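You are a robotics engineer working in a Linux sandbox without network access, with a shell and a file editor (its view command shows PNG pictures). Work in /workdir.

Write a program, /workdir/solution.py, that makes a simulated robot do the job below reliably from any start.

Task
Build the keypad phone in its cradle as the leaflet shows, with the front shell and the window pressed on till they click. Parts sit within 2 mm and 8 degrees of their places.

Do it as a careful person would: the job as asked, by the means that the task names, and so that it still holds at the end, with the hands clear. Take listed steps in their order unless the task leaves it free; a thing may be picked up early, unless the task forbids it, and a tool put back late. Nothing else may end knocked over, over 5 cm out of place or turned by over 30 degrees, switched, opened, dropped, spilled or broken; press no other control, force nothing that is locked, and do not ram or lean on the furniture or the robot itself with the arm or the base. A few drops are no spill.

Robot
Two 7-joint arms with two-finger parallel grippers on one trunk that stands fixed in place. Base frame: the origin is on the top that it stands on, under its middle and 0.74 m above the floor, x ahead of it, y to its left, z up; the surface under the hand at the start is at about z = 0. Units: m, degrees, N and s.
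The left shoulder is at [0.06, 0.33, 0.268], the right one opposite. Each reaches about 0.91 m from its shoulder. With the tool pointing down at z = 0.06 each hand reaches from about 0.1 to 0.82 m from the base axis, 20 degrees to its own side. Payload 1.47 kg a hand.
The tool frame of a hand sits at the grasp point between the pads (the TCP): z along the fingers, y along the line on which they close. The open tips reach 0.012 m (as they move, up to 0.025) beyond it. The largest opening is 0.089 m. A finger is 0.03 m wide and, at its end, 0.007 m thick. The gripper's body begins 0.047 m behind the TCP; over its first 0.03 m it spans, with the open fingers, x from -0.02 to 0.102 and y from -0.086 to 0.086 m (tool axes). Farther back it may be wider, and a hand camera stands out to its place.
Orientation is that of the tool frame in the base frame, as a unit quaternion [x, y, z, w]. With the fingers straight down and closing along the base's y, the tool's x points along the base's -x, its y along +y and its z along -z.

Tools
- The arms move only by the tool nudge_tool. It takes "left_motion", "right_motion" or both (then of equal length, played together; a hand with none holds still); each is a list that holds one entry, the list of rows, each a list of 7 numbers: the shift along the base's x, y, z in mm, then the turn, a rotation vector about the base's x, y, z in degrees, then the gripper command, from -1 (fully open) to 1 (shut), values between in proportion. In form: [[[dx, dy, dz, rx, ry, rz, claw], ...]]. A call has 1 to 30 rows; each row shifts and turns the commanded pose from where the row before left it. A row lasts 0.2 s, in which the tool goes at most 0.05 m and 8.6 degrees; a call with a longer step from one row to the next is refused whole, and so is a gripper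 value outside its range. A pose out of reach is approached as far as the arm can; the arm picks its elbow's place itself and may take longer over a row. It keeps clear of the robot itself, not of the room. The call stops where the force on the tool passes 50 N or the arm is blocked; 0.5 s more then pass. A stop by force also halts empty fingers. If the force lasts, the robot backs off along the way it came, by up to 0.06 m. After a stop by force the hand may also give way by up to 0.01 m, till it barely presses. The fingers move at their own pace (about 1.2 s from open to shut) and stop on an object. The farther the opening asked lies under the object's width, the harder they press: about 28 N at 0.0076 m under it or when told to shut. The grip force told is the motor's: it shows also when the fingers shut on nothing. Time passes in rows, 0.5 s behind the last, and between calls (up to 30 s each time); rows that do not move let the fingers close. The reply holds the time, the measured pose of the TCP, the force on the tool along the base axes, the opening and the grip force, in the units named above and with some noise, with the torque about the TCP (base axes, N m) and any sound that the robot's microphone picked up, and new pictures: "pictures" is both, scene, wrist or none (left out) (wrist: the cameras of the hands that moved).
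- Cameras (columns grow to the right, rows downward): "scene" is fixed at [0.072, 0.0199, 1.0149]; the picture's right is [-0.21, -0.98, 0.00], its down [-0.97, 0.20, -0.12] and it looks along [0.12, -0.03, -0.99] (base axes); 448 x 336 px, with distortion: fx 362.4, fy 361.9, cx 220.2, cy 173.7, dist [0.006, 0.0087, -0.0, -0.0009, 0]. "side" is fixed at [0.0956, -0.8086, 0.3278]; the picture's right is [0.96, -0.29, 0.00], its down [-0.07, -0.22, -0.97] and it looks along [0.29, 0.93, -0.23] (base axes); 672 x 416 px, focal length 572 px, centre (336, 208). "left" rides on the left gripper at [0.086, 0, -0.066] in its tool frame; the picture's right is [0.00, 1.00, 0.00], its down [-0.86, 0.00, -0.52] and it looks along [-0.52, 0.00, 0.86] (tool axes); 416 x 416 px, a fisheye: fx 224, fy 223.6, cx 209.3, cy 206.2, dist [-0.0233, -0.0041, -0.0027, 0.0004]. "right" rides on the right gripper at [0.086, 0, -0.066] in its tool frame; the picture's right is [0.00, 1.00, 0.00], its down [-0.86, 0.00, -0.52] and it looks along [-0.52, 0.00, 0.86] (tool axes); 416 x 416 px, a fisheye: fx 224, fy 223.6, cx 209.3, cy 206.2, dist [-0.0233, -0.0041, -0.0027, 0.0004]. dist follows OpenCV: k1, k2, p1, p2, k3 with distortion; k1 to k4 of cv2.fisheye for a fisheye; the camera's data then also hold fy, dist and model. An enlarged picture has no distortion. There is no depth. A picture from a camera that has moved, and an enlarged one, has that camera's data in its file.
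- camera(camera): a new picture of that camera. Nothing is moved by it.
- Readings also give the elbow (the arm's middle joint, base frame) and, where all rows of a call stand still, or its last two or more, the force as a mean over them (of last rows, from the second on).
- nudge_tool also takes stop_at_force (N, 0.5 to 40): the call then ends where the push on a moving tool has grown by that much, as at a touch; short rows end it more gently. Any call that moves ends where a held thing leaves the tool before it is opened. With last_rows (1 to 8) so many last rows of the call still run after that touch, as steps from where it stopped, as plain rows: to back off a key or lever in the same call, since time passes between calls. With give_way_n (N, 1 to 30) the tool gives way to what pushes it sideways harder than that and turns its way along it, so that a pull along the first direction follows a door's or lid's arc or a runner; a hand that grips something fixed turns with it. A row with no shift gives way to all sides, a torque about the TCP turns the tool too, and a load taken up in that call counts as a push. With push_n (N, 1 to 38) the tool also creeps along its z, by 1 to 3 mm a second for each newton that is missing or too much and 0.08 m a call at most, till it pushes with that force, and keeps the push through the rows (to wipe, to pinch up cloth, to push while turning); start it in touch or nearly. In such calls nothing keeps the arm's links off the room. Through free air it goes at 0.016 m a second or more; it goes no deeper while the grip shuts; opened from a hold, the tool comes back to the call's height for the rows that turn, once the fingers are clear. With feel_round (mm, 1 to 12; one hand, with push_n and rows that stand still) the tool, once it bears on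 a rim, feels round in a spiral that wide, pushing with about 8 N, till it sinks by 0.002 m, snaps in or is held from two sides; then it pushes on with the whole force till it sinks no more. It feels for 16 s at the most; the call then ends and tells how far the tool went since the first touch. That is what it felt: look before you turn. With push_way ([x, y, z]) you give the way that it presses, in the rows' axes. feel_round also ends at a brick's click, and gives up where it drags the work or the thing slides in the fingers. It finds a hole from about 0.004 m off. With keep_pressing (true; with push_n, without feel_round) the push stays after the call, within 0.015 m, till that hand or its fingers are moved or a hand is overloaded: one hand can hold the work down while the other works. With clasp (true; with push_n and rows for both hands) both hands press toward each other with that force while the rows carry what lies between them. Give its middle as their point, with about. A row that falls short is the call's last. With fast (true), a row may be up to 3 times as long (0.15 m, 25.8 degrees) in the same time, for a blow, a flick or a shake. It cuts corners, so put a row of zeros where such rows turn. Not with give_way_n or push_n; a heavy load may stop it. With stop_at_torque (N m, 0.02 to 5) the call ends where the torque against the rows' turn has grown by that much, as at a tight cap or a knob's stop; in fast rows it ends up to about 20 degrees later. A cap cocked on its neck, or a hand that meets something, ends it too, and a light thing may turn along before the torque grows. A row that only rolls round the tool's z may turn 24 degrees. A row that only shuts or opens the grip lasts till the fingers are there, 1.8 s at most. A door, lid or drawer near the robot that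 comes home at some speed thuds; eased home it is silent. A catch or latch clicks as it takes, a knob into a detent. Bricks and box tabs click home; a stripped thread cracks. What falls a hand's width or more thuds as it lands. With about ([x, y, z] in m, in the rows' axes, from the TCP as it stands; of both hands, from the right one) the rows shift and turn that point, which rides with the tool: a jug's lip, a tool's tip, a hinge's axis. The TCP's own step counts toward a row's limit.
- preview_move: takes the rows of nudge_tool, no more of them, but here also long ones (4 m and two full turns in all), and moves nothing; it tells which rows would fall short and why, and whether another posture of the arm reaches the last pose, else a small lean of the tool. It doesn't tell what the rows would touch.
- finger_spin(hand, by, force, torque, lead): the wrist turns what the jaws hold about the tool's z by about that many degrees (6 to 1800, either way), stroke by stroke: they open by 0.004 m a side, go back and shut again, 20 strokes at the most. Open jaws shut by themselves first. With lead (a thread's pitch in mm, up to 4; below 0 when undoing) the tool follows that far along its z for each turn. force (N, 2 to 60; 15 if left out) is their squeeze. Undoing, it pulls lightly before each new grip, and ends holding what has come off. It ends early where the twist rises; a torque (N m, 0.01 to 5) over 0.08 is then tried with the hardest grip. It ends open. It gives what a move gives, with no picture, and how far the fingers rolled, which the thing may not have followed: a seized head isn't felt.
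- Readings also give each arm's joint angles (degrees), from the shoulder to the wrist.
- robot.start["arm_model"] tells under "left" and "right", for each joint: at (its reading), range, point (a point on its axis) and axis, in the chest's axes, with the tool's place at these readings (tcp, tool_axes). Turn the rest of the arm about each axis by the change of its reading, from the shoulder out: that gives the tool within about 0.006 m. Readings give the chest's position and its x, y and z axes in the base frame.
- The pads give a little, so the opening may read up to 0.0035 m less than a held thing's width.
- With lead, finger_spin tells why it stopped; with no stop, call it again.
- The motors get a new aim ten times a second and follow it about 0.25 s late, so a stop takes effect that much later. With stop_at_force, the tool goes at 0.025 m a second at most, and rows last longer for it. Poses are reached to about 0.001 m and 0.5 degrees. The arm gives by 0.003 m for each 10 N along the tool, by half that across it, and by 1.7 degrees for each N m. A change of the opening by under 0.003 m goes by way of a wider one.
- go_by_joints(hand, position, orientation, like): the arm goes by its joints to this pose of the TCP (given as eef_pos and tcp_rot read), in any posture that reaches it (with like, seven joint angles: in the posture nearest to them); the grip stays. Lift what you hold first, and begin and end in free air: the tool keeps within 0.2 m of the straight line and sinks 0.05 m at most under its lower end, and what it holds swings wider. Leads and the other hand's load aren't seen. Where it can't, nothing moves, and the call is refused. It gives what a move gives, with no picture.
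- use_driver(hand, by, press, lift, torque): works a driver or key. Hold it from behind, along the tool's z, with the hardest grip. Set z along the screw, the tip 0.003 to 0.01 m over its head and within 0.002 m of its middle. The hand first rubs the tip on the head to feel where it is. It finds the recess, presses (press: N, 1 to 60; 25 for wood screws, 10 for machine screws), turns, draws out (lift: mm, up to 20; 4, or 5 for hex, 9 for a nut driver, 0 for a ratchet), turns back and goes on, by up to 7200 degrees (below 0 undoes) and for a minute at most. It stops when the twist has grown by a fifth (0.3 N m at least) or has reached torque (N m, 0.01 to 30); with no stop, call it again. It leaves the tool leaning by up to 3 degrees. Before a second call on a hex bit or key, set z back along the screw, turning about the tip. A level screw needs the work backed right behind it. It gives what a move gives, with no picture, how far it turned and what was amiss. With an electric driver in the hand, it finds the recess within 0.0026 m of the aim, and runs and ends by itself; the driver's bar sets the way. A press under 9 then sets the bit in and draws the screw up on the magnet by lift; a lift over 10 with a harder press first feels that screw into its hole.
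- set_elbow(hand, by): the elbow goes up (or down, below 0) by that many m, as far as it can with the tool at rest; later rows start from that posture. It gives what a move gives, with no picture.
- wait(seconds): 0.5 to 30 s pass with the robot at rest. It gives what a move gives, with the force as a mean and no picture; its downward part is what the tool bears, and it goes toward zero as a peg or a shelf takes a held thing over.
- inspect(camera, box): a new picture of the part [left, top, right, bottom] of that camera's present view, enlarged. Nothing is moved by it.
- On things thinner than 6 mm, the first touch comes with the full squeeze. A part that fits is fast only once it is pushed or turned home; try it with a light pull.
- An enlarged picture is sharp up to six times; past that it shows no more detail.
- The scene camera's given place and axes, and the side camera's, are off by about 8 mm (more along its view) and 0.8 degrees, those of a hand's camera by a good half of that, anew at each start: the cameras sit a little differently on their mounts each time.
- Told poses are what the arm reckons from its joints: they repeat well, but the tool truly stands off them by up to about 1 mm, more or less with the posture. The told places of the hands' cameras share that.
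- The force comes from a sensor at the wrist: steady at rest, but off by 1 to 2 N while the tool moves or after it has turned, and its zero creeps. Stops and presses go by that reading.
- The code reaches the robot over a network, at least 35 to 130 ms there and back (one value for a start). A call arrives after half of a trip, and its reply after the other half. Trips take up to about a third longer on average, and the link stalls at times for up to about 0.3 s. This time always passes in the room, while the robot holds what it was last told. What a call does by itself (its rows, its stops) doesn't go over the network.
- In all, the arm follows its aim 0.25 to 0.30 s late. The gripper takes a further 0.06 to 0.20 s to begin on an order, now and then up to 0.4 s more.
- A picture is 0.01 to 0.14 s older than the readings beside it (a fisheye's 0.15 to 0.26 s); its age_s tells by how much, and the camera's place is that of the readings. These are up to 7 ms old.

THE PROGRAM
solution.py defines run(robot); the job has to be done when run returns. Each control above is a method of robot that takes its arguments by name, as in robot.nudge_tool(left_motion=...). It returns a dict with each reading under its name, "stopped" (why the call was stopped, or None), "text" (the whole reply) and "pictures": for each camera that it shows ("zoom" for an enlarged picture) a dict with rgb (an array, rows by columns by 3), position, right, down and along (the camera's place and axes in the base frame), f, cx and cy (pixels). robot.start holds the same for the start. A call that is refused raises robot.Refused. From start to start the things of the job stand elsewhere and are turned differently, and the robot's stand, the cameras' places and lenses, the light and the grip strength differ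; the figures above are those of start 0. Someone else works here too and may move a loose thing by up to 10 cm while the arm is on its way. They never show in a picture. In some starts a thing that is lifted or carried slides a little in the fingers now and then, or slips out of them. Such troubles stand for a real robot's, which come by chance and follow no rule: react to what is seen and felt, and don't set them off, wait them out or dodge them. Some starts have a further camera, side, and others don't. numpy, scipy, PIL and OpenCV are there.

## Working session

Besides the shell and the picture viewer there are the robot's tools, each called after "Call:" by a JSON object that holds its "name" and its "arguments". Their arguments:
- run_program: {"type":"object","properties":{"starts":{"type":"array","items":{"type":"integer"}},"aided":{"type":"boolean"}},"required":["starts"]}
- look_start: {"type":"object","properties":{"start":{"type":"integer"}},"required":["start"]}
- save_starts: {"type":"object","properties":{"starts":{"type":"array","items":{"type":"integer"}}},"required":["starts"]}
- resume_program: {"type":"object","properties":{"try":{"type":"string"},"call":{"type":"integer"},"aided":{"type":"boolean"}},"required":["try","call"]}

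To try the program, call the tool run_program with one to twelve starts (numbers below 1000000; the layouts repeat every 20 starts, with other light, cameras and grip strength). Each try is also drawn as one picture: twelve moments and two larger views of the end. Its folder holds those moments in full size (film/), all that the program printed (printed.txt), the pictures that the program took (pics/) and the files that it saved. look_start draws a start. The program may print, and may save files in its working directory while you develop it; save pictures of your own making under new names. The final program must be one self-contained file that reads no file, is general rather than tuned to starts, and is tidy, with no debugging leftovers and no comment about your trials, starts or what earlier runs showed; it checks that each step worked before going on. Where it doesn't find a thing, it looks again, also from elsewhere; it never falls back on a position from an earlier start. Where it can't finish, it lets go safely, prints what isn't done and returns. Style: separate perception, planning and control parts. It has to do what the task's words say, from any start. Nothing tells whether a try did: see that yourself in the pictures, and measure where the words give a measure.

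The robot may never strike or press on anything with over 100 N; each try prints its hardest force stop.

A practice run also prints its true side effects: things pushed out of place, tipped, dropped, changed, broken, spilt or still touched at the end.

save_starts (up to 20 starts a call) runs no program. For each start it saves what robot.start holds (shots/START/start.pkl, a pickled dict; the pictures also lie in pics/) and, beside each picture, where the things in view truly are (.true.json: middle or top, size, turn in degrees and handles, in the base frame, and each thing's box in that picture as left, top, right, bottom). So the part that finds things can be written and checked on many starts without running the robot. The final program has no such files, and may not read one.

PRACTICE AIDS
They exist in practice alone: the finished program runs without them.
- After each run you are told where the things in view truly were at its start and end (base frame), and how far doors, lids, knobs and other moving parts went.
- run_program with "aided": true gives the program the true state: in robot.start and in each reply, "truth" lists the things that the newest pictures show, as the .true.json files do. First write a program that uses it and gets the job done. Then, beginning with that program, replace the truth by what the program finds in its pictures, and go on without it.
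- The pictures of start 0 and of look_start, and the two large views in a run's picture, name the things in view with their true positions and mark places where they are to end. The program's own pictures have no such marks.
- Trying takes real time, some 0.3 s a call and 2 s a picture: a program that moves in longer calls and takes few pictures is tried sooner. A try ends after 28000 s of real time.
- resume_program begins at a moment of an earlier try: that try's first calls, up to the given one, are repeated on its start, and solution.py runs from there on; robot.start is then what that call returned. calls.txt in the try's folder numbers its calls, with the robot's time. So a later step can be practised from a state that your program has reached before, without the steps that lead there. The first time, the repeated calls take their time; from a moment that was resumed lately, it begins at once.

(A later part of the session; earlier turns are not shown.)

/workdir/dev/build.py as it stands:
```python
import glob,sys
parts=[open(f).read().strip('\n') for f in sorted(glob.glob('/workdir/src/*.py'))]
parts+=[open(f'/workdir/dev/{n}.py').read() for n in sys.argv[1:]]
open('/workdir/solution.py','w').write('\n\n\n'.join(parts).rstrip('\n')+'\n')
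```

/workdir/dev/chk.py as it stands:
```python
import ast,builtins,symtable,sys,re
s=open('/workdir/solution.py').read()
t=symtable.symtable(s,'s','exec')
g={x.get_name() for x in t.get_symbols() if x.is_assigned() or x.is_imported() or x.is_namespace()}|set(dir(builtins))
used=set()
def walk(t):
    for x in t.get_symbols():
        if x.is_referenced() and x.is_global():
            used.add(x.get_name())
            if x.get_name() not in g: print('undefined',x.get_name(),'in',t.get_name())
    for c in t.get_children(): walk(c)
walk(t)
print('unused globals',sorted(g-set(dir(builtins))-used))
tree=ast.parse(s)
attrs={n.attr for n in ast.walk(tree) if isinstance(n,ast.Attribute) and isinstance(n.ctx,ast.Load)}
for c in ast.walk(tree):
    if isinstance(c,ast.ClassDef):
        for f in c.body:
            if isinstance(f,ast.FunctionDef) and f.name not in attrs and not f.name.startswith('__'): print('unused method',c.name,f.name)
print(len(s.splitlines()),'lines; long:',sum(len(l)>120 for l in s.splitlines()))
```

```bash
cd /workdir && python3 dev/build.py log && python3 dev/chk.py && wc -l src/*.py solution.py
```

```text
unused globals ['GOLD', 'GREEN', 'PINS']
1757 lines; long: 16
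    11 src/00_head.py
    78 src/10_geometry.py
   109 src/20_models.py
   130 src/25_catalogue.py
   143 src/30_edges.py
   179 src/35_search.py
   211 src/50_arms.py
   143 src/55_grasps.py
   162 src/60_hand.py
   217 src/70_bench.py
   275 src/80_builder.py
  1757 solution.py
  3415 total
```

```bash
cd /workdir && cat src/80_builder.py
```

```text
# --------------------------------------------------------------------------------------
# Control: building the phone
# --------------------------------------------------------------------------------------

TRIES_PER_PART = 14


class Builder:
    """Takes the leaflet's steps, and checks each before the next."""

    def __init__(self, robot):
        self.bench = Bench(robot)
        self.failed_grips = []          # the tool's poses at which the present part was not got hold of

    def plan(self, model, seat=None):
        """The hand and the grasp with which to take the part, if possible right to the seat given."""
        bench, choices = self.bench, []
        T = bench.lying[model]

        def cost(grasp):
            goal = T @ grasp.tool
            return grasp.cost + 2.5 * sum(np.linalg.norm(goal[:3, 3] - failed[:3, 3]) < 8
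                                          and abs(goal[:3, 1] @ failed[:3, 1]) > 0.98 for failed in self.failed_grips)

        options = sorted(grasps(model, T, bench.things(bench.active, without=model), seat), key=cost)
        for rank, hand in enumerate(bench.by_ease(T[:3, 3])):
            for grasp in options:
                places = [T] if grasp.seat_yaw is None else [T, bench.seat(hand, model) @ turn(Z, grasp.seat_yaw)]
                if all(hand.can_reach(place @ grasp.tool, grasp.opening) for place in places):
                    choices.append((cost(grasp) + rank, hand, grasp))
                    break
        if not choices:
            raise Mishap(f"no hand can take the {model.name} where it lies")
        return min(choices, key=lambda choice: choice[0])[1:]

    @staticmethod
    def touch(hand, model, goal):
        """Sets the fingertips on the part. Returns how far above the goal they met it."""
        hand.set_opening(touching_opening(model))
        hand.travel(hovering(goal))
        if not hand.settle(moved(goal, 4 * Z), 0.7) and not hand.feel(moved(goal, -3.5 * Z)):
            raise Mishap(f"the fingers did not meet the {model.name}")
        return hand.tool[2, 3] - goal[2, 3]

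    def pressing_pose(self, hand, model, T):
        """The handiest pose for pressing on the part that lies at T."""
        choices = [(aside + np.linalg.norm(difference(goal, hand.tool)[3:]) / 12, goal)
                   for aside, goal in pressing_poses(model, T, self.bench.things(hand, without=model))
                   if hand.can_reach(goal, touching_opening(model))]
        if not choices:
            raise Mishap(f"the fingers cannot get at the {model.name}")
        return min(choices, key=lambda choice: choice[0])[1]

    def pick(self, hand, model, grasp):
        """Takes the part up, and returns its pose in the tool's frame.

        Touch tells a part's height better than sight does, so one bound for its seat is felt first.
        """
        bench, T = self.bench, self.bench.lying[model]
        bench.use(hand)
        self.failed_grips.append(T @ grasp.tool)
        if grasp.seat_yaw is not None:
            T = moved(T, Z * self.touch(hand, model, touching(model, T, T @ grasp.tool)))
            hand.rise()
        hand.set_opening(grasp.opening)
        hand.travel(hovering(T @ grasp.tool))
        T = bench.lying[model] = bench.confirm(hand, model, T)
        goal, scraping = T @ grasp.tool, grasp.bite < 3
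        if not hand.settle(goal @ pose(-(grasp.bite + 2.5) * Z), 0.6):
            if scraping or grasp.seat_yaw is None:
                hand.feel(moved(goal, -1.5 * Z))
            else:
                hand.settle(goal, 0.7, 0.35)
        if hand.tool[2, 3] - goal[2, 3] > 1:
            raise Mishap(f"something is in the fingers' way beside the {model.name}")
        hand.grip(model, grasp.width, **({"push_n": 6} if scraping else {}))
        held = inverse(hand.tool) @ T
        self.failed_grips.pop()
        hand.rise()
        return moved(held, -Y * apply(held, model.top)[1])

    def lay_down(self, hand, model, grasp, held, goal):
        """Lowers the held part at the tool's pose given until it rests, and lets go."""
        hand.travel(hovering(goal))
        if not hand.feel(moved(goal, 8 * Z), step=4):
            hand.feel(moved(goal, -4 * Z))
        T = hand.tool @ held
        self.bench.lying[model] = flat(*T[:3, 3], yaw_of(T))
        hand.set_opening(grasp.opening + 2)
        hand.rise()

    def free_spot(self, hand, model, grasp, held):
        """A pose of the tool at which the held part lies on a free piece of the table."""
        bench, now = self.bench, hand.tool
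        lowest = np.r_[apply(now @ held, model.corners), apply(now, finger_sweep(0, grasp.opening))][:, 2].min()
        foot = np.r_[apply(now @ held, model.top)[:2], lowest]
        places = free_places(model, bench.things(hand, without=model), bench.room, hand.phone[:3, 3])
        for place, yaw in itertools.product(places, (0, 60, -60, 120, -120, 180)):
            goal = flat(*place, yaw) @ moved(now, -foot)
            if hand.can_reach(goal, grasp.opening):
                return goal
        return bench.lying[model] @ inverse(held)

    def insert(self, hand, model, grasp, held):
        """Sets the held part into its seat and lets go. Returns False, still holding it, if it will not go in."""
        bench, seat_turn = self.bench, turn(Z, grasp.seat_yaw)
        hand.travel(hovering(bench.seat(hand, model) @ seat_turn @ inverse(held)))
        view = hand.view(apply(hand.tool @ held, model.top), model.radius + 7)
        seen, support = best_fit([view], model, [hand.tool @ moved(held, slide * X) for slide in (0, -2.5, 2.5, -5, 5)],
                                 (3, 3, 0, 0.2, 0.2, 3))
        slide = difference(seen, hand.tool @ held)
        if support > 0.45:
            if np.linalg.norm(slide[:3]) > 2 or np.linalg.norm(slide[3:5]) > 3:
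                return False
            held = inverse(hand.tool) @ seen
        bench.sight_seat(hand, model, hand.tool @ held)
        goal = bench.seat(hand, model) @ seat_turn @ inverse(held)
        if not (self.poise(hand, goal, grasp.drop) if grasp.drop else self.feel_in(hand, goal)):
            return False
        bench.lying[model] = goal @ held
        hand.set_opening(grasp.width + ROOM_TO_RELEASE)
        hand.rise()
        return True

    @staticmethod
    def poise(hand, goal, drop):
        """Holds a part just over its pocket, touching nothing. Tells whether that worked."""
        hand.settle(moved(goal, (drop + 3) * Z), 0.8)
        return any(not hand.settle(moved(goal, (drop + higher) * Z), 0.3, 0.4) for higher in (0, 0.5, 1))

    @staticmethod
    def feel_in(hand, goal):
        """Lowers a part onto its seat, trying a little to each side if it catches. Tells whether that worked."""
        for way in (0 * X, X, -X, Y, -Y):
            aim = goal @ pose(0.8 * way)
            if not hand.settle(moved(aim, 7 * Z), 0.3):
                hand.feel(moved(aim, -2 * Z))
            if hand.tool[2, 3] - goal[2, 3] < (2 if hand.load in CLICKING else 1.3):
                return True
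        return False

    def bring(self, model):
        """Takes the part to its seat, or to where it can be taken better. Tells whether it is in its seat."""
        hand, grasp = self.plan(model, self.bench.seat(self.bench.active, model))
        try:
            held = self.pick(hand, model, grasp)
            if grasp.seat_yaw is None:
                self.lay_down(hand, model, grasp, held, self.free_spot(hand, model, grasp, held))
            elif self.insert(hand, model, grasp, held):
                return True
            else:
                self.lay_down(hand, model, grasp, held, self.bench.lying[model] @ inverse(held))
        except Slip:
            self.bench.lying[model] = flat(*(self.bench.lying[model][:2, 3] + hand.tool[:2, 3]) / 2, 0)
            raise
        return False

    def coax(self, hand, model):
        """Slides a part that rests on the edge of its seat into it, under the fingertips."""
        T, seat = self.bench.lying[model], self.bench.seat(hand, model)
        self.touch(hand, model, self.pressing_pose(hand, model, T))
        way = np.r_[seat[:2, 3] - T[:2, 3], 0]
        hand.push(4, np.r_[way + 0.8 * unit(way), Z * wrap(yaw_of(seat) - yaw_of(T), model.symmetry)])
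        hand.withdraw()
        self.bench.lying[model] = self.bench.seat(hand, model, like=T)

    def press_home(self, hand, model):
        """Presses on the part in its seat with the fingertips, till it clicks if it is one that does."""
        bench = self.bench
        T = bench.lying[model] = bench.confirm(hand, model, bench.lying[model])
        if not bench.is_at_seat(hand, model, (2.5, 10)):
            raise Mishap(f"the {model.name} lies beside its seat")
        expected = self.pressing_pose(hand, model, bench.seat(hand, model, like=T))
        self.touch(hand, model, expected)
        for force in (10, 20, 32) if model in CLICKING else (8,):
            if not hand.clicks if model in CLICKING else hand.tool[2, 3] - expected[2, 3] > 0.6:
                hand.push(force)
        height = hand.tool[2, 3] - expected[2, 3]
        hand.withdraw()
        bench.sight_seat(hand, model, T)
        bench.lying[model] = bench.confirm(hand, model, bench.seat(hand, model, like=T))
        print("   PRESSED", round(height, 2), hand.clicks)
        if abs(height) > 1 or not bench.is_at_seat(hand, model, (1.5, 6)):
            raise Mishap(f"the {model.name} does not sit in its seat")
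        if model in CLICKING and not hand.clicks:
            raise Mishap(f"the {model.name} has not clicked")
        bench.built[model] = inverse(hand.phone) @ bench.lying.pop(model)

    def shift_on_stand(self, model, side):
        """Sets a part toward one corner of its stand, to bare what may lie under its overhang."""
        bench, stand = self.bench, STANDS[model]
        if bench.locate(model):
            hand, grasp = self.plan(model)
            held = self.pick(hand, model, grasp)
            place = bench.lying[stand] @ pose((side * (stand.size[0] / 2 - 9), side * 5, stand.size[2]))
            self.lay_down(hand, model, grasp, held, place @ inverse(held))

    def find(self, model):
        """Locates the part, if need be under the overhang of another."""
        bench = self.bench
        if bench.locate(model):
            return
        for cover, side in itertools.product(STANDS, (1, -1)):
            if model.radius < 15 and cover in bench.lying and STANDS[cover] in bench.lying:
                self.persist(self.shift_on_stand, cover, side)
                if bench.locate(model, [bench.lying[STANDS[cover]][:3, 3]]):
                    return
        raise Mishap(f"the {model.name} is nowhere to be seen")

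    def install(self, model):
        """Gets the part into its seat, starting over as often as something goes wrong."""
        bench, coaxed = self.bench, 0
        self.failed_grips.clear()
        bench.room.shunned.clear()
        for hand in bench.hands:
            hand.clicks = 0
        for _ in range(TRIES_PER_PART):
            self.find(model)
            try:
                if coaxed < 3 and bench.is_at_seat(bench.active, model, (4.5, 25)):
                    coaxed += 1
                    self.coax(bench.active, model)
                else:
                    coaxed = 0
                    if not self.bring(model):
                        continue
                return self.press_home(bench.active, model)
            except Mishap as mishap:
                print(f"Trying again: {mishap}.")
                self.let_go()
        raise Mishap(f"the {model.name} would not go in")

    def let_go(self):
        """Sets down whatever is still held, right where the hand is, and lifts the hand."""
        hand = self.bench.active
        if hand is not None:
            with contextlib.suppress(Slip):
                if hand.load:
                    hand.feel(moved(hand.aim, Z * (15 - hand.aim[2, 3])), step=3)
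            hand.set_opening(min(hand.opening + ROOM_TO_RELEASE, FULL_OPENING))
            hand.rise()

    def persist(self, step, *arguments):
        """Takes a step, and again if it goes wrong."""
        for _ in range(3):
            try:
                return step(*arguments)
            except Mishap as mishap:
                print(f"Trying again: {mishap}.")
                self.let_go()
        return step(*arguments)

    def build(self):
        bench = self.bench
        for step in (bench.clear_hands, bench.find_cradle, bench.find_leaflet):
            self.persist(step)
        for hand in bench.by_ease(bench.cradle[:3, 3]):
            self.persist(bench.calibrate, hand)
        self.persist(bench.survey)
        for model in SEATS:
            self.install(model)


def run(robot):
    builder = Builder(robot)
    try:
        builder.build()
    except Mishap as mishap:
        print(f"Giving up: {mishap}.")
    finally:
        with contextlib.suppress(Mishap):
            builder.let_go()
            builder.bench.use(None)
    missing = [model.name for model in SEATS if model not in builder.bench.built]
    print(f"Not done: {', '.join(missing)}." if missing else "The phone is built.")
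```

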